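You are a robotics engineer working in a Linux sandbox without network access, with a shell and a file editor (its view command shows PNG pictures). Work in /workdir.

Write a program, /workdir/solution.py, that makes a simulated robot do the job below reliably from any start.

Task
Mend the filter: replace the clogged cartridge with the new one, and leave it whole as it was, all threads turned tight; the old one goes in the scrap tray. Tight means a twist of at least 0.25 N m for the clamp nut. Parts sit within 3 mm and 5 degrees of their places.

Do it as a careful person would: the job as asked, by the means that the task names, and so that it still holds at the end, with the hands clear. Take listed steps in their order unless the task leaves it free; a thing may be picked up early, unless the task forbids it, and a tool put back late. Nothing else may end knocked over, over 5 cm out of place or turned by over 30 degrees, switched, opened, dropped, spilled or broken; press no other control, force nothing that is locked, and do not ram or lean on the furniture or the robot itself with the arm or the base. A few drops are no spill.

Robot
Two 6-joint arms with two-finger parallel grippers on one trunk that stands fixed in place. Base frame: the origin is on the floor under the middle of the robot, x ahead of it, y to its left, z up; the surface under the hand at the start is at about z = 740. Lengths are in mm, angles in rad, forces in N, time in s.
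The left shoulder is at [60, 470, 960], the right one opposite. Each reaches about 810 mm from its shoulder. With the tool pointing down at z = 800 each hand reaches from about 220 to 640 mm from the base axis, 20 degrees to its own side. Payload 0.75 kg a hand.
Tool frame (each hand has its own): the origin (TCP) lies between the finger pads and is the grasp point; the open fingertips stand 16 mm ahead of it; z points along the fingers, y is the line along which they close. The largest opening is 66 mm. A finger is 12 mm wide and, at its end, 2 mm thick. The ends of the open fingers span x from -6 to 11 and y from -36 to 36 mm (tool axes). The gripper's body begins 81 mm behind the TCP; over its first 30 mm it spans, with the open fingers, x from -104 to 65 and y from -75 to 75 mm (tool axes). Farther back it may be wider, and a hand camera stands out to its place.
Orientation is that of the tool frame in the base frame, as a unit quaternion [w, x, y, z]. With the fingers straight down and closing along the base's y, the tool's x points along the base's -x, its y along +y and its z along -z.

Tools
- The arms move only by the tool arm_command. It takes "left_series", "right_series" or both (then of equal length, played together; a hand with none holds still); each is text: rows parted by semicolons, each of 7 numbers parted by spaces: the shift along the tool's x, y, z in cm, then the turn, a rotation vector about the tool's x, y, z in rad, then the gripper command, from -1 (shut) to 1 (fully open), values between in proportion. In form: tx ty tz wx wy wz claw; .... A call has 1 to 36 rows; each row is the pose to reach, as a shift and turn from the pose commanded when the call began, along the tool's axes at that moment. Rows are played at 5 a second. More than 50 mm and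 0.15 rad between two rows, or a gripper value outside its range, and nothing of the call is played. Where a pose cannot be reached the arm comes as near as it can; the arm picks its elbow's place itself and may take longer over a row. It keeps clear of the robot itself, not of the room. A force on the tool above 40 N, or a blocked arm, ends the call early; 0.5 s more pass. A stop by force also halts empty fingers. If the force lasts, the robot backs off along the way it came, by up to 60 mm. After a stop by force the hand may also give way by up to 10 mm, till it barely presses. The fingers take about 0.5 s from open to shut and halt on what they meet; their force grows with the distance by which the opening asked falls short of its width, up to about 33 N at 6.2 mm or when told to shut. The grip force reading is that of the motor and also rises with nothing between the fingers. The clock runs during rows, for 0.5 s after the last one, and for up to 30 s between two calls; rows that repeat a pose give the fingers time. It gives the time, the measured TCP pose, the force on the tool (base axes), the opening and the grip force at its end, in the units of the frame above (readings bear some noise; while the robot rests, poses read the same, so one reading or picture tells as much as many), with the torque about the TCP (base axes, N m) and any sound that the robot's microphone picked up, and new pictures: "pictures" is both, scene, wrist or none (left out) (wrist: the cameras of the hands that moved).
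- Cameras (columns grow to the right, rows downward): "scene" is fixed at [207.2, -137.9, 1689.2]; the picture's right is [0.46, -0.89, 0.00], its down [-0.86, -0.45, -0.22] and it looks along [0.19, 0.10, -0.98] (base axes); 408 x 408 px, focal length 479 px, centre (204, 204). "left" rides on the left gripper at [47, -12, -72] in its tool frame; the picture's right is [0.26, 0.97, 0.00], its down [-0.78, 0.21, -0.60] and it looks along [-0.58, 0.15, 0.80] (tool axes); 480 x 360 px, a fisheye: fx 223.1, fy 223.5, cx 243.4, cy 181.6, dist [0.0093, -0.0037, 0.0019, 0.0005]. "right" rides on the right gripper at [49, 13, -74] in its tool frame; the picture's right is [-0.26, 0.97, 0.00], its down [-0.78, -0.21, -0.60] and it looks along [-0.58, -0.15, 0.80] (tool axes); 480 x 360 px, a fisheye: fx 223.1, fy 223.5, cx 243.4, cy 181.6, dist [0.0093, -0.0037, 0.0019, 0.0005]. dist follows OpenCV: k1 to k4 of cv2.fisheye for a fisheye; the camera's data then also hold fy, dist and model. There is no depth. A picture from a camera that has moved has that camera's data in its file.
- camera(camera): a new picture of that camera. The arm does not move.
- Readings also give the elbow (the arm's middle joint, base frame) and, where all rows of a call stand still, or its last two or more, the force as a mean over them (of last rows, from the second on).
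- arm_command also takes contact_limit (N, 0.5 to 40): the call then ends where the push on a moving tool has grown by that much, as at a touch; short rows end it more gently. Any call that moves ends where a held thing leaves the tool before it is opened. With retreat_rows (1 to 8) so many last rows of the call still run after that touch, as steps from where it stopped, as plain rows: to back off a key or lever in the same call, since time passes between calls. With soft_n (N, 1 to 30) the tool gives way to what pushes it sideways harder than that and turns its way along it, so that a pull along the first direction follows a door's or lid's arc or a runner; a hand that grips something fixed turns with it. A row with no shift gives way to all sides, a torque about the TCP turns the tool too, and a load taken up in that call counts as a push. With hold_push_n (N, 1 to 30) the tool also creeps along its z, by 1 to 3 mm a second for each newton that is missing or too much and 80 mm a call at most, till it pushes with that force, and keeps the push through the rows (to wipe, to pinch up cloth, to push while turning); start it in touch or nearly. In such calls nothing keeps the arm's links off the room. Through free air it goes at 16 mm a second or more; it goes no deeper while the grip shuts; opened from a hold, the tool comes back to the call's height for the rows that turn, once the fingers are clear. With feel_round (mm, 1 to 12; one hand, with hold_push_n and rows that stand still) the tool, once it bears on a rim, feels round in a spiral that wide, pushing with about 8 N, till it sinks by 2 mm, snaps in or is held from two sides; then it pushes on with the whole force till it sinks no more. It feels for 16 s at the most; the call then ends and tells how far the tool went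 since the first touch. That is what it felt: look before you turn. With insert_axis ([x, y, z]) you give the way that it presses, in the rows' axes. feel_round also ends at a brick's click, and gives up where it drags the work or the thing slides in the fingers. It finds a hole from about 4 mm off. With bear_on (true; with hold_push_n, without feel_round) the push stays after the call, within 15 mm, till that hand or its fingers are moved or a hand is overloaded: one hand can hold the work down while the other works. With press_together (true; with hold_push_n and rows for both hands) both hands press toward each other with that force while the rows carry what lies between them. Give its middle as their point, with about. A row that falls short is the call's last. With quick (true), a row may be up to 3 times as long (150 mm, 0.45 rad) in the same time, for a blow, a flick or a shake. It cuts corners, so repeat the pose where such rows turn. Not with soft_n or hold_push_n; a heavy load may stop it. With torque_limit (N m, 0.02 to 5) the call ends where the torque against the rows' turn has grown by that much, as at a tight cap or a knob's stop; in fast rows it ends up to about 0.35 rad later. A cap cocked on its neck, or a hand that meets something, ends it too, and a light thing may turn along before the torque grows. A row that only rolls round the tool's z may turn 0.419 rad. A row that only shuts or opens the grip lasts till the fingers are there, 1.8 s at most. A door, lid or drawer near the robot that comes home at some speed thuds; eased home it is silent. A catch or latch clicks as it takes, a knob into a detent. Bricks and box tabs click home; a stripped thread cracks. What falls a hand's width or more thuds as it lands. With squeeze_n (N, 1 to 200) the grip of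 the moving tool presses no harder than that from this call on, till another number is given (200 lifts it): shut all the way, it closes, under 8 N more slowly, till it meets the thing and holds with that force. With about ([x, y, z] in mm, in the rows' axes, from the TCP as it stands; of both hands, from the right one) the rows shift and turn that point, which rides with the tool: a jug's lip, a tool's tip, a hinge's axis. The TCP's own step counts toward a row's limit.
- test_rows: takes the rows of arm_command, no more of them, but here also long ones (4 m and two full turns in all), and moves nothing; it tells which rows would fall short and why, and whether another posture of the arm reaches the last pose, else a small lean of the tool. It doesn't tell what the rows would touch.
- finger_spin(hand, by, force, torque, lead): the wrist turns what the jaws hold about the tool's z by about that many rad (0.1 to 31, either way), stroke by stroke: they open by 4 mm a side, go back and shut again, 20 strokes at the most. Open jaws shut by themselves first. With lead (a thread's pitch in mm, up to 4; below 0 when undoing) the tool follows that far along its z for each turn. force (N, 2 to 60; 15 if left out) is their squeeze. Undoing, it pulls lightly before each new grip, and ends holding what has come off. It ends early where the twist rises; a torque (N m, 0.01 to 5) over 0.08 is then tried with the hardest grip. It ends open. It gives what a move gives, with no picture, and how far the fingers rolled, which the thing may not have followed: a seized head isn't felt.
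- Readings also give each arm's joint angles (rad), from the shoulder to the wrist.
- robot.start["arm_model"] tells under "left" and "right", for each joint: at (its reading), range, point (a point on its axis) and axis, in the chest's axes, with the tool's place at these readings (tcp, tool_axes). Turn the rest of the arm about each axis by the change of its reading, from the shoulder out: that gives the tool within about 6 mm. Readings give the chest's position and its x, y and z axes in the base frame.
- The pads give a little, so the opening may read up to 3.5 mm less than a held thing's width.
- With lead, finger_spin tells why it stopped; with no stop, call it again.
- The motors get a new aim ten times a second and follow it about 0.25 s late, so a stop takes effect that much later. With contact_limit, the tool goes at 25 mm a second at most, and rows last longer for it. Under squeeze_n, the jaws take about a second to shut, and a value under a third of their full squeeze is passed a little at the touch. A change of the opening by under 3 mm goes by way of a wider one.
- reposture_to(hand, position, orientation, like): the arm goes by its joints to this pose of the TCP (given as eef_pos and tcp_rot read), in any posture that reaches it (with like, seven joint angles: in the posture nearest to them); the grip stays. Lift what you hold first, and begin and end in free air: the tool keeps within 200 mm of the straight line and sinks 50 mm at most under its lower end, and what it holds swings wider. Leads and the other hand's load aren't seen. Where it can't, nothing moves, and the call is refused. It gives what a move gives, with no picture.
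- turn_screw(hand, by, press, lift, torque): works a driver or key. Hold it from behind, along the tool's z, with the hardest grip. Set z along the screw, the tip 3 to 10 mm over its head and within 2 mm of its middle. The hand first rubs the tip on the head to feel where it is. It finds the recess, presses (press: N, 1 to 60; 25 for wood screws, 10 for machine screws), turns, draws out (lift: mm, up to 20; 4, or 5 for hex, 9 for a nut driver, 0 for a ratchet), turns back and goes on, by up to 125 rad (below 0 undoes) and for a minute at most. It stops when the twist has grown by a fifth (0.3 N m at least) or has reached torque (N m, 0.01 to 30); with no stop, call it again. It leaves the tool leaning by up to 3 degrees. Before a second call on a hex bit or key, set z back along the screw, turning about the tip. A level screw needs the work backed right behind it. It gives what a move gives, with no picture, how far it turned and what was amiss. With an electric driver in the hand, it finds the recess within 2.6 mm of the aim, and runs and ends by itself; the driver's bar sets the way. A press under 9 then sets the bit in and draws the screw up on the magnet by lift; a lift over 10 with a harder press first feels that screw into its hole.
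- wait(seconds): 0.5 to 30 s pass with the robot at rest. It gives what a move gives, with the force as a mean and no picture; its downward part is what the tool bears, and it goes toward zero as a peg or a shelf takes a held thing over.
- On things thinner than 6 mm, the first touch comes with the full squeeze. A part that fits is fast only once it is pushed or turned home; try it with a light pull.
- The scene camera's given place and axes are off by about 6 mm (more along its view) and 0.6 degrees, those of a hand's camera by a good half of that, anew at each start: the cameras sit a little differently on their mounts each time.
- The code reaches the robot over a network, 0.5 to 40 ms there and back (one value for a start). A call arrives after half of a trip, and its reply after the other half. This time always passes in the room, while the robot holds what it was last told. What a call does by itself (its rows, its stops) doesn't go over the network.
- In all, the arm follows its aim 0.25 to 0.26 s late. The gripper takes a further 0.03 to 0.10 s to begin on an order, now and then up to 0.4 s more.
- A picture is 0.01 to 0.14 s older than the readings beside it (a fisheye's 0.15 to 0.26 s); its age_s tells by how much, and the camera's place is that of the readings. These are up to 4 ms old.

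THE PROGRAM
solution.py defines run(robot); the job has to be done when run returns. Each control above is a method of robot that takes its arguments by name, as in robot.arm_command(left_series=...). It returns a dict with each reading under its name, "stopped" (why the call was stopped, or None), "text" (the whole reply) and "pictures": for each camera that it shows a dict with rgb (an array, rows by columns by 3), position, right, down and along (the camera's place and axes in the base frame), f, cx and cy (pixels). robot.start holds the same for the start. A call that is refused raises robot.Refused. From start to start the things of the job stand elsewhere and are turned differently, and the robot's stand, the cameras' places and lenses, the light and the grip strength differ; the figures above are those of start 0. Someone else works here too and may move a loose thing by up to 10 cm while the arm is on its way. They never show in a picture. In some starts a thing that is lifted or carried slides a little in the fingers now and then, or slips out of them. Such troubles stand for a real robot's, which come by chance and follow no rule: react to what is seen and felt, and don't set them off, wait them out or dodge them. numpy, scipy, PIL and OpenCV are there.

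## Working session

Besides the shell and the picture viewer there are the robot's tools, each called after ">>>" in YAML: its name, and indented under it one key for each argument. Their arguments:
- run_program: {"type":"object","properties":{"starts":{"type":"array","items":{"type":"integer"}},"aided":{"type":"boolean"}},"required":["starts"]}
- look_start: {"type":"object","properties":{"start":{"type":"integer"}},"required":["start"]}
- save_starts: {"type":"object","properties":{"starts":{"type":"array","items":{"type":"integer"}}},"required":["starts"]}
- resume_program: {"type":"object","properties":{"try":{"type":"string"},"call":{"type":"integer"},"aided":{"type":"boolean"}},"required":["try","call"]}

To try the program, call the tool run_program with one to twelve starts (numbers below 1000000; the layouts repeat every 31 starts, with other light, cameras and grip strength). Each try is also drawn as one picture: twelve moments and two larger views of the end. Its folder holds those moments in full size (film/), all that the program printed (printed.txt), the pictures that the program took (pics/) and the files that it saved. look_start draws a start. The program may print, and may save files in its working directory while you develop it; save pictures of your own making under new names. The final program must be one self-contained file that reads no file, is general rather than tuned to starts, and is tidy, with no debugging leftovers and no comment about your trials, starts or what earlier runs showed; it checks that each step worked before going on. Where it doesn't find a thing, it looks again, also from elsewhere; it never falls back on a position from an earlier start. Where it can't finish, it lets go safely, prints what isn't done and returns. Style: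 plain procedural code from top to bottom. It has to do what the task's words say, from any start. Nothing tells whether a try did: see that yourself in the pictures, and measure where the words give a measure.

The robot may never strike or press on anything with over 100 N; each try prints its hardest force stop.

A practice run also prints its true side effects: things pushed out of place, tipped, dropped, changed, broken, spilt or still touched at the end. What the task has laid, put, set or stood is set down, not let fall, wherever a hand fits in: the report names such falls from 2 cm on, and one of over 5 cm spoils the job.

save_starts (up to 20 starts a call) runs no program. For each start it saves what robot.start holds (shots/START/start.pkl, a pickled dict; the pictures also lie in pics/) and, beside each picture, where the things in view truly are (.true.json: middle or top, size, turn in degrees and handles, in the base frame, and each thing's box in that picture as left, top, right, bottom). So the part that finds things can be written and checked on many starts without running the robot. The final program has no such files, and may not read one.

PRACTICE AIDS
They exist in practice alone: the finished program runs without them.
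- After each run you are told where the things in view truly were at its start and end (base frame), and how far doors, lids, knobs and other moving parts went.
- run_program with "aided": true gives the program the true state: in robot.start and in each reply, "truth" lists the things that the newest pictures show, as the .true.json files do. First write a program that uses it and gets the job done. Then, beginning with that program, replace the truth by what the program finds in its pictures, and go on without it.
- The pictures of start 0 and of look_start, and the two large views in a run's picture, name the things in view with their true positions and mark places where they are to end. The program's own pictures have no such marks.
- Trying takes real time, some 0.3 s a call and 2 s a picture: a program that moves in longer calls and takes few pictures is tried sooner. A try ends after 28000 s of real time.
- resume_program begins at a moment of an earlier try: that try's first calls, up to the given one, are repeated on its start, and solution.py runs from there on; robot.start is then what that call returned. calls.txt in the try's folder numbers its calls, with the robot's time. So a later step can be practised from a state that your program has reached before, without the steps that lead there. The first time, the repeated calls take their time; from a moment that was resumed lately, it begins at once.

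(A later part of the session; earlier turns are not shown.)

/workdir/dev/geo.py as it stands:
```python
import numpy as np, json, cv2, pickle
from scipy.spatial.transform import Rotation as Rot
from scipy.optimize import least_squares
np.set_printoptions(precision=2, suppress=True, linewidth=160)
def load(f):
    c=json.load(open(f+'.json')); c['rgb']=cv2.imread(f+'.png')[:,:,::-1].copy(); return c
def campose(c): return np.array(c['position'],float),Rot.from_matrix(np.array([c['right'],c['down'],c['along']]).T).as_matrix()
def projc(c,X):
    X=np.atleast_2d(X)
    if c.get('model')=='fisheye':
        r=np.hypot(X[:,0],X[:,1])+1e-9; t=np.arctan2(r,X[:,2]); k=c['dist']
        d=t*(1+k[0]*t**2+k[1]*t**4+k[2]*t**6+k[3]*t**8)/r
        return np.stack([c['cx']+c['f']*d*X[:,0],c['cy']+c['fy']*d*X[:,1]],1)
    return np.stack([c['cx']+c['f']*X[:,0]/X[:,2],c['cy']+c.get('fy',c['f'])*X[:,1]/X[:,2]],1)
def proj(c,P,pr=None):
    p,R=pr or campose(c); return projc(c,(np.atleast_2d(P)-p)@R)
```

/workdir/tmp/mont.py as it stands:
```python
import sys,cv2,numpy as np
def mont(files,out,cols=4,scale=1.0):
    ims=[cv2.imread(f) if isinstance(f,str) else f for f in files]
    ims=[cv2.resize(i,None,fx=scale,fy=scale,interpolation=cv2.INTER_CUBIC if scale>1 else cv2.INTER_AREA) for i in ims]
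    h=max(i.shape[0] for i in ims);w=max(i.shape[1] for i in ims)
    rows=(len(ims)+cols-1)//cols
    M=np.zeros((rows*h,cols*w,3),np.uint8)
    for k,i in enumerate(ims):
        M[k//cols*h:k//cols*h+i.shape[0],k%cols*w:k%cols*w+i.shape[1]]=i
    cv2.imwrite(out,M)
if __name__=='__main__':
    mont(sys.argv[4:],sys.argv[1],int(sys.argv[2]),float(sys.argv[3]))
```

>>> run_program:
  starts: [2,5,0]
  aided: true

```text
start 2: the program ran to its end; ended at 107 s after 131 calls; force stops 0; side effects: none; picture: runs/003_start2/film.png
truly, at the start (base frame, mm): new cartridge middle [578.0, 136.0, 770.0], turned -170.0 degrees; filter dome middle [465.0, 110.0, 818.0], turned -90.0 degrees; clamp nut middle [465.0, 110.0, 870.0], turned -90.0 degrees; clogged cartridge middle [465.0, 110.0, 818.0], turned -90.0 degrees; scrap top [465.0, -70.0, 744.0], turned -90.0 degrees; scrap tray middle [465.0, -70.0, 757.0], turned -90.0 degrees; orange work t-shirt middle [409.0, -409.0, 782.0], its own corners (two of the hem, then the upper outer ends) [[454.0, -313.0, 742.0], [307.0, -380.0, 742.0], [314.0, -431.0, 753.0], [458.0, -375.0, 741.0]], the middle of its top edge [314.0, -448.0, 742.0], 13% lying open; green hose plug middle [300.0, 459.0, 748.0], turned 90.0 degrees; blue hose plug middle [340.0, 459.0, 748.0], turned 90.0 degrees; white hose plug middle [380.0, 459.0, 748.0], turned 90.0 degrees; red hose plug middle [420.0, 459.0, 748.0], turned 90.0 degrees
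truly, at the end (base frame, mm): new cartridge middle [578.0, 136.0, 770.0], turned -170.0 degrees; filter dome middle [465.0, 110.0, 818.0], turned -90.0 degrees; clamp nut middle [465.0, 110.0, 870.0], turned -90.0 degrees; clogged cartridge middle [465.0, 110.0, 818.0], turned -90.0 degrees; scrap top [465.0, -70.0, 744.0], turned -90.0 degrees; scrap tray middle [465.0, -70.0, 757.0], turned -90.0 degrees; filter leaflet middle [751.0, 57.0, 873.0], turned -96.0 degrees; orange work t-shirt middle [409.0, -409.0, 782.0], its own corners (two of the hem, then the upper outer ends) [[454.0, -313.0, 742.0], [307.0, -380.0, 742.0], [314.0, -431.0, 753.0], [458.0, -375.0, 741.0]], the middle of its top edge [314.0, -448.0, 742.0], 13% lying open; yellow hose plug middle [460.0, 459.0, 748.0], turned 90.0 degrees

start 5: the program ran to its end; ended at 110 s after 131 calls; force stops 0; side effects: none; picture: runs/003_start5/film.png
truly, at the start (base frame, mm): new cartridge middle [516.0, 50.0, 770.0], turned 52.0 degrees; filter dome middle [415.0, 110.0, 818.0], turned -90.0 degrees; clamp nut middle [415.0, 110.0, 870.0], turned -90.0 degrees; clogged cartridge middle [415.0, 110.0, 818.0], turned -90.0 degrees; scrap top [415.0, -70.0, 744.0], turned -90.0 degrees; scrap tray middle [415.0, -70.0, 757.0], turned -90.0 degrees; white hose plug middle [330.0, 459.0, 748.0], turned 90.0 degrees; red hose plug middle [370.0, 459.0, 748.0], turned 90.0 degrees; blue hose plug middle [290.0, 459.0, 748.0], turned 90.0 degrees; yellow hose plug middle [410.0, 459.0, 748.0], turned 90.0 degrees; green hose plug middle [250.0, 459.0, 748.0], turned 90.0 degrees; filter leaflet middle [693.0, 160.0, 873.0], turned -81.0 degrees; orange work t-shirt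 middle [359.0, -409.0, 782.0], its own corners (two of the hem, then the upper outer ends) [[404.0, -314.0, 742.0], [257.0, -380.0, 742.0], [264.0, -431.0, 753.0], [408.0, -375.0, 741.0]], the middle of its top edge [264.0, -448.0, 742.0], 13% lying open
truly, at the end (base frame, mm): new cartridge middle [516.0, 50.0, 770.0], turned 52.0 degrees; filter dome middle [415.0, 110.0, 818.0], turned -90.0 degrees; clamp nut middle [415.0, 110.0, 870.0], turned -90.0 degrees; clogged cartridge middle [415.0, 110.0, 818.0], turned -90.0 degrees; scrap top [415.0, -70.0, 744.0], turned -90.0 degrees; scrap tray middle [415.0, -70.0, 757.0], turned -90.0 degrees; filter leaflet middle [693.0, 160.0, 873.0], turned -81.0 degrees; orange work t-shirt middle [359.0, -409.0, 782.0], its own corners (two of the hem, then the upper outer ends) [[404.0, -314.0, 742.0], [257.0, -380.0, 742.0], [264.0, -431.0, 753.0], [408.0, -375.0, 741.0]], the middle of its top edge [264.0, -448.0, 742.0], 13% lying open; yellow hose plug middle [410.0, 459.0, 748.0], turned 90.0 degrees; red hose plug middle [370.0, 459.0, 748.0], turned 90.0 degrees

start 0: the program ran to its end; ended at 107 s after 131 calls; force stops 0; side effects: none; picture: runs/003_start0/film.png
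truly, at the start (base frame, mm): new cartridge middle [438.0, 131.0, 770.0], turned -7.0 degrees; filter dome middle [415.0, 10.0, 818.0], turned -90.0 degrees; clamp nut middle [415.0, 10.0, 870.0], turned -90.0 degrees; clogged cartridge middle [415.0, 10.0, 818.0], turned -90.0 degrees; scrap top [415.0, -170.0, 744.0], turned -90.0 degrees; scrap tray middle [415.0, -170.0, 757.0], turned -90.0 degrees; blue hose plug middle [290.0, 359.0, 748.0], turned 90.0 degrees; green hose plug middle [250.0, 359.0, 748.0], turned 90.0 degrees; white hose plug middle [330.0, 359.0, 748.0], turned 90.0 degrees; red hose plug middle [370.0, 359.0, 748.0], turned 90.0 degrees; yellow hose plug middle [410.0, 359.0, 748.0], turned 90.0 degrees
truly, at the end (base frame, mm): new cartridge middle [438.0, 131.0, 770.0], turned -7.0 degrees; filter dome middle [415.0, 10.0, 818.0], turned -90.0 degrees; clamp nut middle [415.0, 10.0, 870.0], turned -90.0 degrees; clogged cartridge middle [415.0, 10.0, 818.0], turned -90.0 degrees; scrap top [415.0, -170.0, 744.0], turned -90.0 degrees; scrap tray middle [415.0, -170.0, 757.0], turned -90.0 degrees; filter leaflet middle [702.0, 15.0, 873.0], turned -75.0 degrees; orange work t-shirt middle [359.0, -509.0, 782.0], its own corners (two of the hem, then the upper outer ends) [[404.0, -413.0, 742.0], [257.0, -480.0, 742.0], [264.0, -531.0, 753.0], [408.0, -475.0, 741.0]], the middle of its top edge [264.0, -548.0, 742.0], 13% lying open; yellow hose plug middle [410.0, 359.0, 748.0], turned 90.0 degrees; red hose plug middle [370.0, 359.0, 748.0], turned 90.0 degrees
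hys None ['left hand out of reach, approached as far as the arm can: row 1 (row 1: the arm is stretched; short by 4.0 mm and 0.0 rad)']
hys None ['left hand out of reach, approached as far as the arm can: row 1 (row 1: the arm is stretched; short by 4.0 mm and 0.0 rad)']
```

```bash
cd /workdir; cat runs/003_start*/printed.txt | cut -c1-200 | sort | uniq -c | head -20; cat >> dev/geo.py <<'E'
def pose(r,h='left'):
    w,x,y,z=r[h+'_tcp_rot']
    return np.array(r[h+'_eef_pos'],float),Rot.from_quat([x,y,z,w]).as_matrix()
def fk(m,q,chest=(0,0,960)):
    p=np.array(m['tcp'],float);R=Rot.from_matrix(np.array(m['tool_axes']).T).as_matrix()
    for i in range(6,-1,-1):
        a=np.array(m['axis'][i],float)
        if not a.any(): continue
        Q=Rot.from_rotvec(a/np.linalg.norm(a)*(q[i]-m['at'][i])).as_matrix()
        p=Q@(p-m['point'][i])+m['point'][i];R=Q@R
    return p+chest,R
IDX=[0,1,3,4,5,6]
def ik(m,p,R,q0):
    def f(x):
        q=np.zeros(7);q[IDX]=x;a,B=fk(m,q);return np.r_[a-p,200*Rot.from_matrix(B@R.T).as_rotvec()]
    s=least_squares(f,np.array(q0)[IDX]);q=np.zeros(7);q[IDX]=s.x;return q
E
cat > tmp/h.py <<'E'
import sys; sys.path[:0]=['dev','tmp']
from geo import *
L=pickle.load(open('runs/003_start2/log.pkl','rb'))
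m=L[0][3]['arm_model']['left']
for n,t,kw,r in L:
    if n=='arm_command' and t[1]=='left':
        q=np.array(r['left_joint angles']);p,R=pose(r);a,B=fk(m,q)
        qm=ik(m,p,R,q);qc=ik(m,t[2],t[3],q)
        print(t[0],np.round(a-p,1),'e',np.round(p-t[2],1),'dq',np.round((qm-qc)[IDX]*1000).astype(int),'q',np.round(qm[IDX]*1000).astype(int),r['left_ft_force'],r['left_opening'])
    if n=='wait': print(pose(r)[0]-p)
E
python3 tmp/h.py
```

```text
      2 hys None ['left hand out of reach, approached as far as the arm can: row 1 (row 1: the arm is stretched; short by 4.0 mm and 0.0 rad)']
 [ 0.1 -0.   0.5] e [-0.4 -4.7  6. ] dq [  5  -8 -13  13   9   7] q [ 533  146 1759  -39 1482 -181] [0.1, -0.9, 2.1] 66.2
 [-0.6  0.2 -0.2] e [ 1.7 -4.1  4.6] dq [  3  -7 -10  10   5  -8] q [ 530  307 1907  -46 1174 -179] [0.9, -0.1, 1.6] 66.2
 [-0.4  0.1  0.1] e [ 1.5 -4.   4.3] dq [ 3 -7 -9 10  4 -8] q [ 530  307 1908  -46 1173 -180] [0.7, -0.3, 1.8] 66.2
 [-0.1  0.1  0.2] e [ 1.  -3.4  2.9] dq [ 3 -7 -3  8 -3 -2] q [ 530  307 1914  -48 1166 -174] [1.2, -1.2, 1.0] 50.1
 [-0.6  0.3 -0.1] e [ 0.8 -3.3  2.8] dq [ 3 -6 -4  8 -1 -3] q [ 530  308 1913  -48 1167 -174] [0.3, -0.9, 0.8] 33.1
 [-0.7 -0.1 -0. ] e [ 0.7 -3.2  2.7] dq [ 3 -7 -3  8 -2 -3] q [ 530  307 1914  -48 1167 -174] [1.2, 0.8, 0.7] 17.0
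 [-0.6 -0.2  0.1] e [ 0.6 -3.1  2.6] dq [ 3 -7 -3  8 -2 -3] q [ 530  307 1915  -48 1166 -174] [0.3, 0.0, 0.8] 4.2
 [-0.5 -0.3  0.2] e [ 0.5 -3.   2.5] dq [ 3 -7 -2  8 -3 -3] q [ 530  307 1915  -48 1166 -174] [-0.5, -0.3, 0.7] 66.1
 [-0.1  0.6 -0. ] e [-1.2 -2.2 -2.7] dq [ 3 10 -3  8  3  3] q [ 500    1 1955    8 1197 -228] [3.0, -1.4, -0.8] 66.1
 [-0.1  0.2 -0.2] e [ 1.1 -0.5  3.2] dq [ -3   7 -24   5  19  -4] q [ 724  727  883    5 1535   -4] [-5.2, 6.2, -1.5] 66.1
 [ 0.  -0.1  0.2] e [ 1.5 -0.7  1.3] dq [ -2   7 -16   4   9  -6] q [ 724  726  891    5 1524  691] [1.1, 0.1, 0.3] 66.1
 [ 0.2 -0.1  0.5] e [-0.1  0.6 -2.6] dq [-2  8 -5  4  7 -4] q [ 724  726  904    5 1521 1391] [-4.1, 3.9, -0.4] 66.1
 [0.4 0.3 0.3] e [ 0.2 -0.8 -0.9] dq [ -2   9 -13   7  10  -9] q [ 725  727  896    8 1523 2085] [1.4, -0.9, 0.4] 66.1
 [-0.   0.5  0.2] e [ 0.  -0.5 -1.4] dq [ -1   8 -10   5   8   5] q [ 725  727  898    6 1523  702] [-1.5, 0.5, 0.7] 66.1
 [ 0.2  0.5 -0.6] e [ 0.6  0.1 -2.3] dq [-2  8 -7  2  5  5] q [ 725  728  900    2 1520    5] [-0.2, 0.8, -0.3] 66.1
 [0.2 0.7 0.5] e [ 0.7  0.9 -0.2] dq [ -2   8 -13   0  14   8] q [ 725  727  894    0 1529 -691] [-5.2, 4.7, -2.3] 66.1
 [ 0.5  0.5 -0.6] e [ 1.1 -0.7 -0.2] dq [ -2   8 -14   4   7   3] q [  725   727   895     3  1522 -1393] [1.9, -0.7, 0.2] 66.1
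 [ 0.8  0.6 -0.4] e [ 1.1 -1.1 -0.4] dq [ -1   9 -15   4   7   5] q [  726   727   894     4  1521 -2090] [2.5, -1.2, 1.1] 66.1
 [ 0.4  0.7 -0.2] e [-0.3  0.3 -2.7] dq [-1  8 -5  4  7 -7] q [ 725  727  902    3 1523   -8] [-3.5, 2.7, -1.2] 66.1
 [0.3 0.2 0.5] e [-0.2 -0.8 -8.1] dq [ 0 20 -5  3  3 -4] q [ 727  474 1258    3 1429   -4] [5.2, -5.1, 1.1] 66.1
 [ 0.   0.7 -0.6] e [ 0.7 -1.8  5.2] dq [ 0 -5 -9  4  7 -6] q [ 727  510 1392    4 1232   -7] [0.7, -1.1, 2.2] 66.1
 [ 0.3 -0.1  0.4] e [ 0.1 -1.4 -6.7] dq [  2  22 -13   2   7   3] q [ 728  439 1718    1  827    3] [3.7, -3.2, -1.5] 66.1
 [-0.3  0.3  0. ] e [-2.8 -0.5  0.9] dq [ 0 -8 10 11 -3  0] q [ 644  514 1402   10 1226 -607] [-4.7, 3.9, 0.2] 66.1
 [-0.2 -0.3 -0.3] e [-0.5  1.1  1.2] dq [-2 -5  4  3  1 -2] q [ 807  516 1396    3 1230  603] [-1.6, 2.2, 0.2] 66.1
 [-0.3 -0.4 -0.4] e [-1.  -0.3  1.6] dq [ 0 -3  0  4  4  3] q [ 727  717  907    4 1519    2] [-6.3, 5.2, -1.8] 66.1
hys [ 0.1 -0.6  0.4] e [-0.2 -1.2  4.3] dq [ 0 -4 -7  4  5  1] q [ 727  728  910    4 1498    0] [-3.4, 1.9, 0.6] 66.1
hys [-0.2 -0.3 -0.4] e [-1.6  0.1  0.7] dq [ 1 -3  4  3  3  1] q [ 727  739  902    3 1504    1] [-6.8, 5.2, -2.0] 66.1
hys [0.8 0.3 0.7] e [-1.6  0.1  0.4] dq [ 1 -3  5  3  2  1] q [ 727  749  884    3 1511    1] [-6.6, 5.5, -1.5] 66.1
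hys [ 0.6  0.2 -0. ] e [-1.2  0.   0.3] dq [ 0 -2  2  3  3  1] q [ 727  762  862    3 1521    0] [-6.0, 5.4, -1.0] 66.1
hys [ 0.2  0.1 -0.5] e [-0.7 -0.1  0.8] dq [ 0  1 -4  3  6  0] q [ 726  775  837    3 1534    0] [-6.5, 6.2, -1.0] 66.1
hys [ 0.4  0.3 -0.4] e [ 0.9 -1.8 -1.4] dq [  0  14 -20   3  10   1] q [ 727  777  840    3 1528    0] [4.0, -2.9, 1.4] 66.1
hys [0.3 0.4 0.1] e [ 0.6 -1.6 -6.6] dq [  0  25 -23   3  12   1] q [ 727  777  856    3 1522    0] [6.2, -5.9, 0.9] 66.1
hys [ 0.2  0.7 -0.3] e [ -0.4  -0.8 -11.3] dq [  0  26 -10   3   4   1] q [ 727  769  888    3 1506    0] [7.4, -6.8, -0.9] 66.1
hys [ 0.4  0.3 -0.2] e [  0.   -1.1 -11. ] dq [  0  28 -15   3   7   1] q [ 727  761  902    3 1500    0] [7.6, -7.3, 0.4] 66.1
hys [-0.1 -0.5  0.1] e [ -0.6  -0.7 -11. ] dq [ 0 25 -8  3  3  1] q [ 727  748  926    3 1489    0] [8.0, -6.0, -0.9] 66.1
hys [0.4 0.3 0.3] e [  0.3  -1.3 -11.1] dq [  0  30 -17   3   7   1] q [ 727  743  935    3 1485    0] [7.5, -6.6, 1.0] 66.1
hys [-0.3 -0.3  0.1] e [ -0.2  -1.1 -10.7] dq [  0  27 -13   3   6   1] q [ 727  731  956    3 1476    0] [6.5, -5.7, -0.1] 66.1
hys [-0.5 -0.4  0.1] e [  0.8  -1.7 -11. ] dq [  0  32 -21   3   9   1] q [ 727  727  964    3 1472    0] [5.7, -6.8, -0.2] 66.1
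hys [-0.2 -0.3  0.5] e [  0.2  -1.4 -10.5] dq [  0  29 -17   3   8   1] q [ 727  714  985    3 1463    0] [6.7, -5.8, -0.1] 66.1
hys [0.5 0.4 0.2] e [ -1.6   0.2 -10.2] dq [ 0 19 -1  4  3  1] q [ 727  714  984    4 1466    0] [-0.9, 1.5, -1.4] 66.1
hys [ 0.3  0.4 -0.1] e [-1.9  0.6 -7. ] dq [0 9 6 4 0 1] q [ 727  713  975    4 1470    0] [-2.2, 2.0, -0.6] 66.1
hys [ 0.2  0.5 -0.3] e [-1.6  0.4 -2. ] dq [0 1 5 3 2 1] q [ 727  714  956    3 1479    0] [-5.3, 5.2, -1.0] 66.1
hys [0.3 0.4 0.2] e [-1.2  0.1  0.9] dq [ 0 -2  1  3  4  1] q [ 727  721  935    3 1490    0] [-5.3, 5.8, -0.8] 66.1
hys [-0.1  0.6 -0.2] e [-1.6 -2.1  0.6] dq [ 4  4 -8  3  8  4] q [ 727  726  926    3 1493    0] [-6.0, 5.4, 0.2] 66.1
hys [-0.   0.4 -0.6] e [-2.3 -2.6  1. ] dq [ 5  3 -8  3  9  6] q [ 724  726  926    3 1494   -2] [-3.5, 1.8, -0.1] 66.1
hys [-0.3  0.5 -0.4] e [-1.6 -2.2  0.8] dq [  4   4 -10   3   9   6] q [ 719  727  924    3 1494   -6] [-3.2, 3.0, -0.6] 66.1
hys [-0.1  0.5 -0.5] e [-1.3 -1.7  0.9] dq [ 3  3 -9  3  9  5] q [ 715  726  925    3 1494  -10] [-4.1, 3.6, -0.7] 66.1
hys [-0.6 -0.2 -0.4] e [-1.8 -2.7  0.8] dq [ 5  3 -7  3  6  8] q [ 713  726  926    2 1492  -12] [-1.9, 0.0, 0.0] 66.1
hys [-0.2 -0.5  0.3] e [-0.5 -1.2  0.7] dq [ 1  3 -7  3  6  4] q [ 713  726  926    2 1491  -12] [-1.4, 0.5, 0.1] 66.1
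hys [-0.2 -0.5  0.3] e [0.8 0.3 0.7] dq [-2  3 -8  3  6  0] q [ 713  726  926    2 1491  -12] [-0.2, 0.2, 1.3] 66.1
hys [-0.1 -0.3  0.4] e [2.  1.6 0.6] dq [-6  3 -8  3  6 -5] q [ 714  726  926    2 1491  -13] [0.2, 1.5, 0.2] 66.1
hys [0.3 0.3 0.6] e [1.9 1.3 0.4] dq [-5  4 -8  3  5 -4] q [ 718  726  926    3 1491   -9] [0.3, 0.9, 1.7] 66.1
hys [0.4 0.2 0.6] e [1.8 1.1 0.4] dq [-5  4 -9  3  6 -4] q [ 722  727  926    3 1491   -5] [-3.8, 3.3, 0.3] 66.1
hys [-0.2 -0.3 -0.4] e [1.9 1.1 0.3] dq [-5  4 -9  3  6 -4] q [ 725  727  925    3 1491   -1] [-0.1, -0.3, 0.8] 66.1
hys [ 0.2  0.  -0.5] e [1.3 0.8 0.4] dq [ -4   5 -10   3   8  -5] q [ 730  728  924    3 1494    2] [-0.7, 0.6, -0.4] 66.1
hys [ 0.5  0.3 -0.4] e [1.2 0.8 0.3] dq [-4  5 -9  3  8 -5] q [ 734  727  925    3 1493    5] [0.2, 0.2, 0.3] 66.1
hys [-0.1 -0.2 -0.5] e [1.6 1.2 0.4] dq [ -5   5 -10   3   8  -4] q [ 737  728  924    3 1494   10] [-3.7, 3.7, -0.5] 66.1
hys [ 0.  -0.1 -0.5] e [ 0.2 -0.4  0.4] dq [ -1   5 -10   3   8   0] q [ 737  728  924    3 1494   10] [-3.5, 3.3, 0.2] 66.1
hys [ 0.2 -0.2  0. ] e [-1.2 -1.8  0.5] dq [ 3  4 -9  3  8  3] q [ 737  727  925    3 1493   10] [-5.6, 4.6, -0.3] 66.1
hys [-0.2 -0.   0.3] e [-1.5 -2.7  0.2] dq [  4   6 -12   3   9   5] q [ 735  729  922    3 1494    8] [-2.5, 1.2, 1.2] 66.1
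hys [0.4 0.2 0.3] e [-1.3 -2.7  0.2] dq [  4   5 -10   3   6   5] q [ 731  728  924    3 1491    4] [0.2, 0.5, -0.9] 66.1
hys [ 0.2 -0.   0.3] e [-1.7 -1.9 -1.8] dq [ 3  5 -4  4  3  4] q [ 730  727  925    4 1495    3] [-3.6, 2.6, -0.9] 66.1
hys [-0.1 -0.1  0. ] e [-2.  -1.3 -3.2] dq [ 3  7 -2  4  5  4] q [ 730  729  921    4 1502    3] [-4.7, 4.4, -1.1] 66.1
hys [-0.2 -0.1 -0.1] e [-2.  -1.2 -3.9] dq [ 3  9 -3  4  5  3] q [ 729  730  915    4 1509    2] [-4.8, 2.9, -1.9] 66.1
hys [-0.2 -0.2  0.3] e [-1.3 -1.7 -2.1] dq [ 3  9 -9  3  8  4] q [ 730  729  904    3 1517    3] [-5.4, 4.0, -1.9] 66.1
hys [-0.2 -0.4  0.1] e [-1.4 -1.5 -1.8] dq [  2  10 -11   4  11   3] q [ 729  729  896    4 1527    2] [-4.4, 4.5, -1.3] 66.1
hys [-0.1 -0.4  0.1] e [-1.  -1.9  0.2] dq [  2   7 -14   4  12   3] q [ 729  727  899    4 1521    2] [-2.5, 2.4, -1.1] 66.1
hys [-0.3 -0.1  0. ] e [-0.1 -2.8  1.7] dq [  3   7 -18   4  10   3] q [ 729  728  900    4 1513    3] [1.4, -1.5, 1.1] 66.1
hys [-0.2 -0.1 -0.1] e [-0.3 -2.7  1.7] dq [  2   8 -20   4  12   3] q [ 729  729  904    4 1510    2] [2.6, -2.6, 1.7] 66.1
hys [-0.  -0.4 -0.5] e [ 0.  -2.9  1.5] dq [  3   8 -19   4  10   3] q [ 729  730  910    4 1501    3] [2.0, -1.6, 1.5] 66.1
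hys [ 0.1 -0.5 -0.3] e [ 0.2 -3.   3.3] dq [  3   6 -22   3  13   3] q [ 729  729  912    3 1498    3] [-0.7, -0.3, 0.9] 66.1
hys [-0.6 -0.1 -0.4] e [ 0.3 -2.9  2.8] dq [  3   6 -20   3  11   3] q [ 729  730  919    3 1490    2] [1.1, -2.2, 1.3] 66.1
hys [-0.5  0.  -0.4] e [ 0.4 -3.2  3.3] dq [  2   5 -19   4   9   3] q [ 729  729  925    4 1482    2] [1.7, -1.1, 1.0] 66.1
hys [-0.6 -0.4 -0.5] e [ 0.4 -2.7  3.3] dq [  2   3 -16   4   8   2] q [ 728  728  933    4 1475    1] [1.1, -1.7, 1.4] 66.1
hys [-0.3 -0.6  0.4] e [ 0.3 -2.6  2.9] dq [  2   5 -18   3  10   3] q [ 729  731  936    3 1472    2] [1.0, -1.2, 2.5] 66.1
hys [-0.5 -0.5 -0.1] e [ 0.  -2.3  0.8] dq [  2   6 -13   4   6   4] q [ 728  731  937    4 1473    3] [0.7, -0.1, 0.5] 66.1
hys [ 0.4  0.2 -0.2] e [-1.3 -1.3 -1.1] dq [ 2  5 -5  4  5  4] q [ 729  729  940    4 1478    4] [-3.3, 3.0, -1.1] 66.1
hys [ 0.1  0.5 -0.3] e [-1.6 -1.  -3. ] dq [ 2  6 -1  3  2  5] q [ 729  730  938    3 1482    4] [-3.1, 2.4, -0.9] 66.1
hys [ 0.2  0.4 -0.1] e [-2.1 -0.5 -5.2] dq [2 8 3 2 1 5] q [ 729  731  937    2 1486    4] [-2.3, 2.6, -1.7] 66.1
[ 0.4 -0.1  0.4]
[0.7 0.1 0.7]
```

```bash
cd /workdir; cat > tmp/f.py <<'E'
import sys; sys.path[:0]=['dev','tmp']
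from geo import *
from mont import mont
L=pickle.load(open('runs/003_start2/log.pkl','rb'))
P=[(t,r['pictures']['left']) for n,t,kw,r in L if n=='camera']
mont([P[i][1]['rgb'][:,:,::-1] for i in [0,2,4,6,8,13,17,18,20]],'tmp/a.png',3,1)
for i,(n,t,kw,r) in enumerate(L[:50]):
    if n=='camera':
        p,R=pose(L[i-1][3]);pc,Rc=campose(r['pictures']['left']);print(t,R.T@(pc-p),np.degrees(Rot.from_matrix(R.T@Rc).as_rotvec()),r['pictures']['left']['age_s'])
E
python3 tmp/f.py
```

```text
fing [ 48.47 -11.94 -74.48] [-31.07 -23.85  72.5 ] 0.2
fing [ 48.62 -12.04 -74.31] [-31.02 -23.85  72.52] 0.198
fing [ 48.62 -12.1  -74.24] [-31.1 -23.9  72.5] 0.197
fing [ 48.62 -12.1  -74.24] [-31.07 -23.88  72.5 ] 0.185
fing [ 48.62 -12.1  -74.24] [-31.05 -23.87  72.51] 0.184
fing [ 48.55 -12.04 -74.26] [-31.02 -23.85  72.51] 0.183
roll [ 48.37 -11.97 -74.53] [-31.08 -23.96  72.46] 0.185
roll [ 47.78 -12.43 -74.26] [-31.13 -23.8   72.45] 0.184
roll [ 47.82 -12.8  -74.14] [-31.26 -23.9   72.55] 0.183
roll [ 47.88 -13.52 -74.14] [-31.25 -24.02  72.49] 0.206
roll [ 47.64 -11.94 -74.32] [-31.07 -23.88  72.56] 0.206
roll [ 48.44 -11.65 -74.3 ] [-31.07 -23.88  72.47] 0.205
roll [ 49.25 -12.06 -74.54] [-31.02 -23.94  72.55] 0.194
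roll [ 49.6  -12.47 -74.25] [-31.05 -24.05  72.41] 0.194
roll [ 49.47 -13.1  -74.43] [-31.19 -24.07  72.36] 0.193
roll [ 48.41 -11.95 -74.41] [-31.04 -23.9   72.54] 0.184
view [ 48.53 -11.69 -74.4 ] [-31.06 -23.99  72.56] 0.183
view [ 48.48 -11.8  -74.34] [-31.14 -23.95  72.42] 0.192
view [ 48.46 -11.84 -74.09] [-31.03 -23.88  72.5 ] 0.213
view [ 48.95 -11.98 -74.39] [-31.02 -23.95  72.43] 0.212
view [ 47.97 -12.32 -74.29] [-31.14 -23.8   72.49] 0.202
view [ 48.5  -11.94 -74.03] [-31.13 -23.96  72.55] 0.191
```

View /workdir/tmp/a.png

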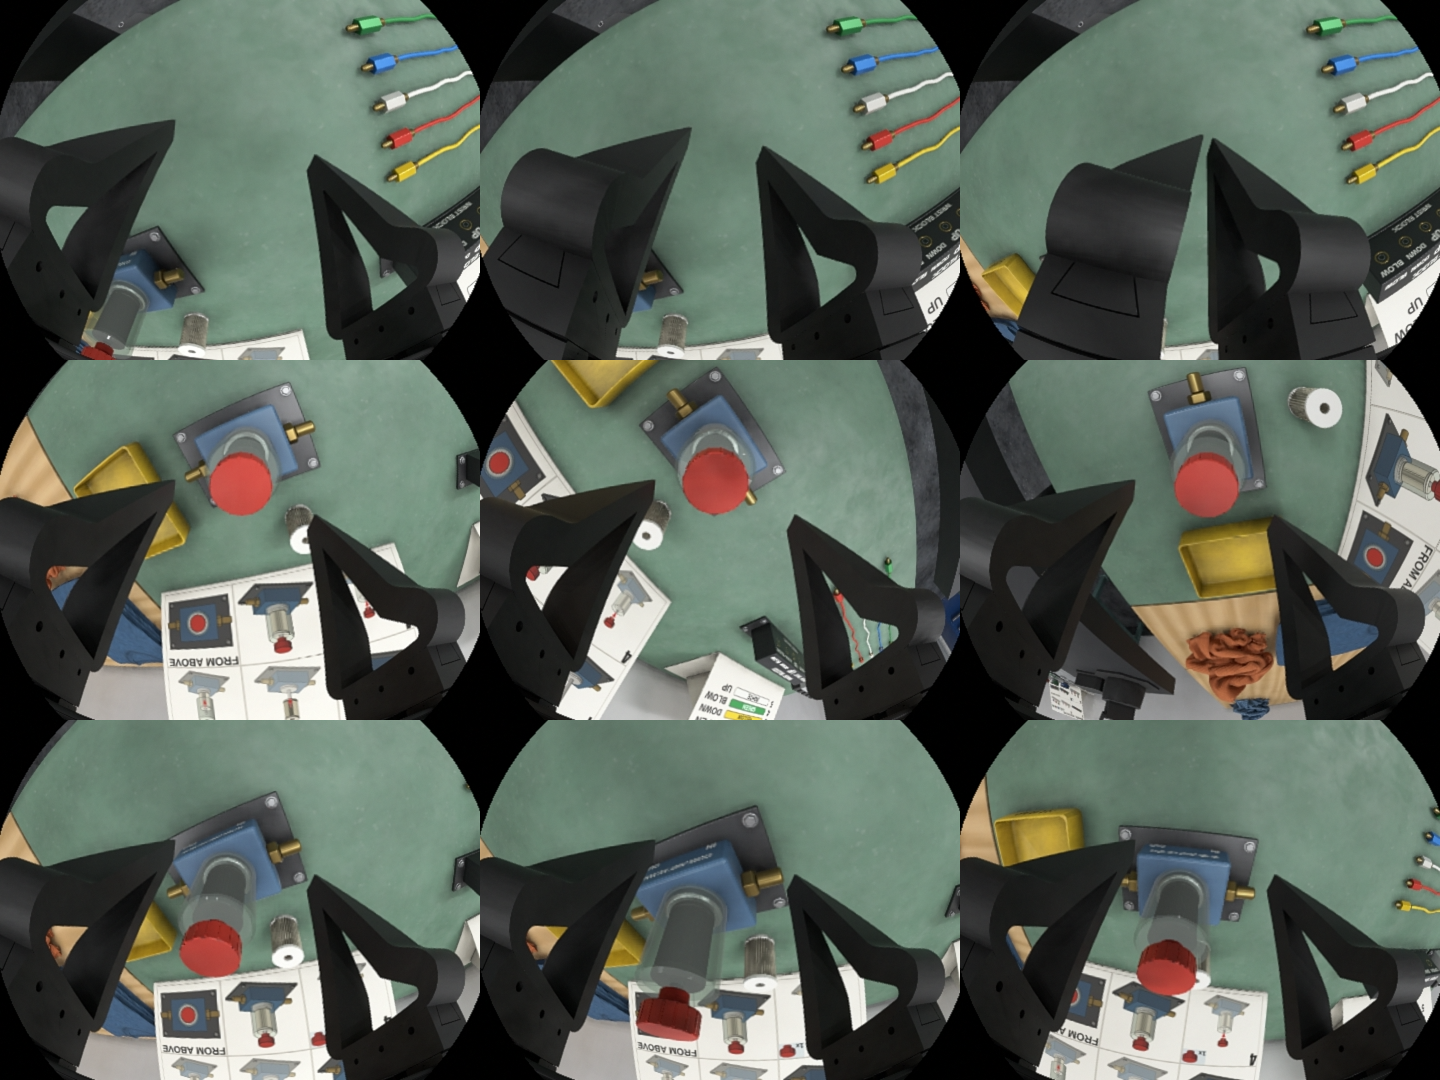

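```bash
cd /workdir; cat >> dev/geo.py <<'E'
def rays(c,uv):
    uv=np.atleast_2d(np.array(uv,float));x=(uv[:,0]-c['cx'])/c['f'];y=(uv[:,1]-c['cy'])/c.get('fy',c['f'])
    if c.get('model')=='fisheye':
        d=np.hypot(x,y)+1e-12;t=d.copy();k=c['dist']
        for _ in range(6): t=d/(1+k[0]*t**2+k[1]*t**4+k[2]*t**6+k[3]*t**8)
        return np.stack([np.sin(t)*x/d,np.sin(t)*y/d,np.cos(t)],1)
    v=np.stack([x,y,np.ones_like(x)],1);return v/np.linalg.norm(v,axis=1)[:,None]
MP=np.array([48.65,-13,-74.4]);MR=Rot.from_rotvec(np.radians([-31.17,-23.98,72.45])).as_matrix()
E
cat > tmp/f.py <<'E'
import sys; sys.path[:0]=['dev','tmp']
from geo import *
from mont import mont
print(MR.T.round(4).tolist())
ims=[]
for s in [5,2,0]:
  L=pickle.load(open(f'runs/003_start{s}/log.pkl','rb'))
  P=[(L[i-1][3]['left_opening'],r['pictures']['left']) for i,(n,t,kw,r) in enumerate(L) if t=='fing']
  for op,c in P[:5]:
    g=c['rgb'][:,:,1].astype(np.float32);G=cv2.resize(g,None,fx=4,fy=4,interpolation=cv2.INTER_CUBIC)
    th=(np.median(g[80:110,200:300])+np.percentile(g[130:200,100:150],20))/2
    m=(G<th).astype(np.uint8)
    n,lab=cv2.connectedComponents(m)
    cs,_=cv2.findContours(m,cv2.RETR_LIST,cv2.CHAIN_APPROX_NONE)
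    out=[]
    im=cv2.resize(c['rgb'][:,:,::-1],None,fx=4,fy=4,interpolation=cv2.INTER_CUBIC)
    im=(255*(im/255.)**0.6).astype(np.uint8)
    for k in cs:
        if len(k)<300: continue
        for v in cv2.approxPolyDP(k,3,True)[:,0]:
            u=(v+.5)/4-.5
            if 60<u[0]<400 and 105<u[1]<345:
                if u[1]<185 and 150<u[0]<330:
                    d=rays(c,u)[0]@MR.T;X=MP+d*(16-MP[2])/d[2];out.append((u.round(1).tolist(),X[:2].round(1).tolist()))
                cv2.circle(im,tuple(v),4,(0,0,255),1)
    print(s,op,out)
    if s==5 and op>20: ims.append(im[400:1400,200:1700])
mont([ims[0],ims[2]],'tmp/a.png',1,0.7)
E
python3 tmp/f.py
```

```text
[[0.2558, 0.9667, -0.0002], [-0.7757, 0.2051, -0.5968], [-0.5769, 0.1528, 0.8024]]
5 65.9 [([318.9, 155.9], [8.0, 35.6]), ([314.9, 154.1], [8.3, 33.2]), ([306.6, 169.6], [-1.1, 32.8]), ([306.6, 173.1], [-3.1, 33.7]), ([153.9, 178.1], [-26.2, -42.0]), ([173.6, 139.6], [-1.3, -33.0]), ([175.6, 120.4], [8.4, -33.1]), ([171.4, 119.4], [8.5, -35.1])]
5 50.3 [([325.9, 165.1], [4.1, 41.5]), ([303.6, 151.4], [8.1, 27.1]), ([299.1, 150.1], [8.1, 24.8]), ([291.9, 167.1], [-1.8, 24.9]), ([190.1, 143.9], [-1.7, -25.0]), ([192.9, 123.1], [8.7, -25.3]), ([185.4, 123.4], [7.9, -28.6])]
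5 33.0 [([319.6, 167.6], [1.9, 38.9]), ([285.9, 146.1], [8.3, 17.9]), ([282.1, 146.1], [7.8, 16.2]), ([275.9, 161.9], [-1.0, 16.2]), ([208.1, 147.4], [-1.6, -16.5]), ([211.6, 127.9], [8.4, -16.7]), ([205.1, 127.4], [8.0, -19.6]), ([167.6, 135.6], [0.1, -36.1])]
5 16.1 [([230.6, 132.1], [8.4, -8.1]), ([224.9, 131.6], [8.0, -10.7]), ([191.9, 140.9], [-0.0, -24.4]), ([225.9, 151.9], [-1.9, -8.0]), ([305.6, 166.1], [0.7, 31.4]), ([268.9, 141.6], [8.3, 9.6]), ([264.6, 141.4], [7.9, 7.7]), ([259.4, 156.4], [-0.2, 7.7]), ([258.9, 161.4], [-2.9, 8.3])]
5 4.0 [([243.9, 135.6], [8.2, -2.1]), ([240.4, 134.1], [8.5, -3.7]), ([172.4, 158.6], [-11.7, -32.7]), ([153.1, 167.6], [-19.5, -42.5]), ([232.6, 183.9], [-19.1, -0.7]), ([234.9, 177.6], [-15.1, -0.5]), ([237.6, 161.1], [-5.4, -1.5]), ([289.1, 161.1], [1.1, 22.3]), ([255.9, 138.1], [8.4, 3.4]), ([251.9, 138.1], [7.9, 1.7]), ([246.4, 155.9], [-1.5, 1.7])]
2 66.2 [([314.1, 154.4], [8.0, 32.9]), ([306.4, 171.1], [-2.0, 33.0]), ([317.6, 155.4], [8.0, 34.8]), ([172.6, 140.1], [-1.7, -33.5]), ([174.6, 119.9], [8.5, -33.6]), ([167.1, 119.6], [8.0, -37.1])]
2 50.1 [([299.4, 150.1], [8.1, 24.9]), ([292.4, 164.6], [-0.3, 24.6]), ([291.9, 168.9], [-2.7, 25.3]), ([307.9, 154.1], [7.3, 29.8]), ([191.9, 123.1], [8.6, -25.7]), ([188.6, 122.6], [8.6, -27.2]), ([170.6, 184.1], [-27.8, -32.5]), ([188.9, 144.9], [-2.4, -25.5])]
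2 33.1 [([282.4, 145.6], [8.1, 16.2]), ([275.1, 163.1], [-1.8, 16.1]), ([320.9, 169.1], [1.2, 40.0]), ([285.9, 146.4], [8.1, 18.0]), ([210.6, 127.1], [8.6, -17.2]), ([195.1, 129.1], [6.1, -23.8]), ([206.9, 148.4], [-2.2, -16.9]), ([210.9, 130.4], [7.1, -16.8])]
2 17.0 [([266.1, 141.1], [8.2, 8.3]), ([259.4, 158.1], [-1.1, 8.0]), ([312.6, 171.4], [-1.2, 36.3]), ([269.9, 142.1], [8.2, 10.1]), ([228.6, 132.1], [8.2, -9.0]), ([225.4, 130.6], [8.5, -10.6]), ([188.1, 141.1], [-0.5, -26.1]), ([223.1, 154.4], [-3.5, -9.0])]
2 4.2 [([251.6, 138.1], [7.9, 1.6]), ([246.9, 152.1], [0.4, 1.4]), ([245.9, 160.6], [-4.1, 2.2]), ([282.6, 157.4], [2.2, 18.5]), ([255.1, 138.1], [8.3, 3.1]), ([242.6, 135.1], [8.3, -2.7]), ([238.9, 134.4], [8.2, -4.4]), ([169.1, 159.9], [-12.9, -34.3]), ([150.6, 168.9], [-20.7, -43.9]), ([239.9, 150.4], [0.5, -1.9])]
0 66.3 [([313.9, 155.1], [7.6, 32.9]), ([311.4, 155.9], [6.9, 31.9]), ([304.9, 171.4], [-2.3, 32.3]), ([167.4, 169.6], [-18.9, -34.8]), ([180.9, 142.9], [-2.2, -29.4]), ([183.4, 123.4], [7.7, -29.5]), ([178.9, 122.1], [7.9, -31.6])]
0 50.0 [([300.6, 151.4], [7.6, 25.7]), ([298.4, 151.1], [7.5, 24.6]), ([291.4, 166.1], [-1.3, 24.4]), ([196.1, 145.9], [-2.1, -22.1]), ([199.1, 126.4], [7.8, -22.3]), ([197.6, 125.4], [8.1, -23.0])]
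0 32.9 [([319.9, 169.9], [0.7, 39.7]), ([284.9, 147.1], [7.6, 17.6]), ([282.1, 147.9], [6.9, 16.5]), ([276.1, 164.6], [-2.5, 16.9]), ([213.4, 147.9], [-1.2, -14.1]), ([217.1, 131.1], [7.4, -14.0]), ([215.4, 129.4], [8.1, -15.0]), ([163.1, 142.1], [-3.7, -38.0])]
0 17.0 [([270.4, 143.1], [7.8, 10.5]), ([266.9, 143.4], [7.2, 9.0]), ([261.1, 160.9], [-2.4, 9.2]), ([229.9, 149.4], [-0.1, -6.5]), ([233.4, 135.4], [7.2, -6.6]), ([232.4, 133.1], [8.1, -7.3]), ([229.6, 133.1], [7.8, -8.5]), ([197.1, 143.1], [-0.6, -21.8]), ([162.4, 155.1], [-10.9, -37.9])]
0 4.0 [([261.1, 141.1], [7.6, 6.1]), ([256.1, 138.4], [8.3, 3.6]), ([254.1, 138.9], [7.8, 2.8]), ([251.1, 144.4], [4.8, 2.2]), ([250.9, 148.1], [2.9, 2.7]), ([249.9, 148.1], [2.8, 2.2]), ([246.9, 159.9], [-3.6, 2.5]), ([248.1, 161.9], [-4.5, 3.4]), ([240.4, 183.6], [-18.0, 3.1]), ([243.9, 163.6], [-6.0, 1.7]), ([244.6, 163.1], [-5.6, 2.0]), ([245.6, 165.6], [-6.8, 2.8]), ([246.6, 164.1], [-5.9, 3.0]), ([246.4, 159.6], [-3.5, 2.3]), ([244.9, 161.4], [-4.6, 1.8]), ([244.9, 153.6], [-0.6, 0.7]), ([245.9, 147.4], [2.7, 0.3]), ([247.4, 146.1], [3.5, 0.8]), ([247.9, 136.9], [8.1, -0.2]), ([243.9, 135.6], [8.2, -2.1]), ([234.1, 138.1], [5.9, -6.0]), ([234.6, 136.4], [6.8, -5.9]), ([237.6, 135.9], [7.4, -4.7]), ([235.9, 133.4], [8.4, -5.8]), ([235.1, 134.4], [7.8, -6.0]), ([233.4, 132.9], [8.3, -6.9]), ([233.1, 130.4], [9.5, -7.3]), ([230.4, 130.9], [9.0, -8.4]), ([229.4, 129.6], [9.4, -9.0]), ([228.4, 130.9], [8.7, -9.2]), ([227.1, 129.9], [9.1, -9.9]), ([225.6, 130.6], [8.6, -10.4]), ([225.1, 126.6], [10.4, -11.1]), ([222.6, 125.1], [10.8, -12.3]), ([223.6, 123.4], [11.7, -12.0]), ([221.9, 121.6], [12.3, -13.0]), ([214.9, 120.4], [12.2, -16.0]), ([208.6, 117.1], [13.0, -19.0]), ([208.6, 114.1], [14.4, -19.2]), ([206.1, 110.6], [15.7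, -20.6]), ([207.6, 108.9], [16.6, -20.1]), ([206.1, 106.6], [17.5, -20.9]), ([204.1, 105.6], [17.7, -21.8]), ([203.1, 106.6], [17.2, -22.2])]
```

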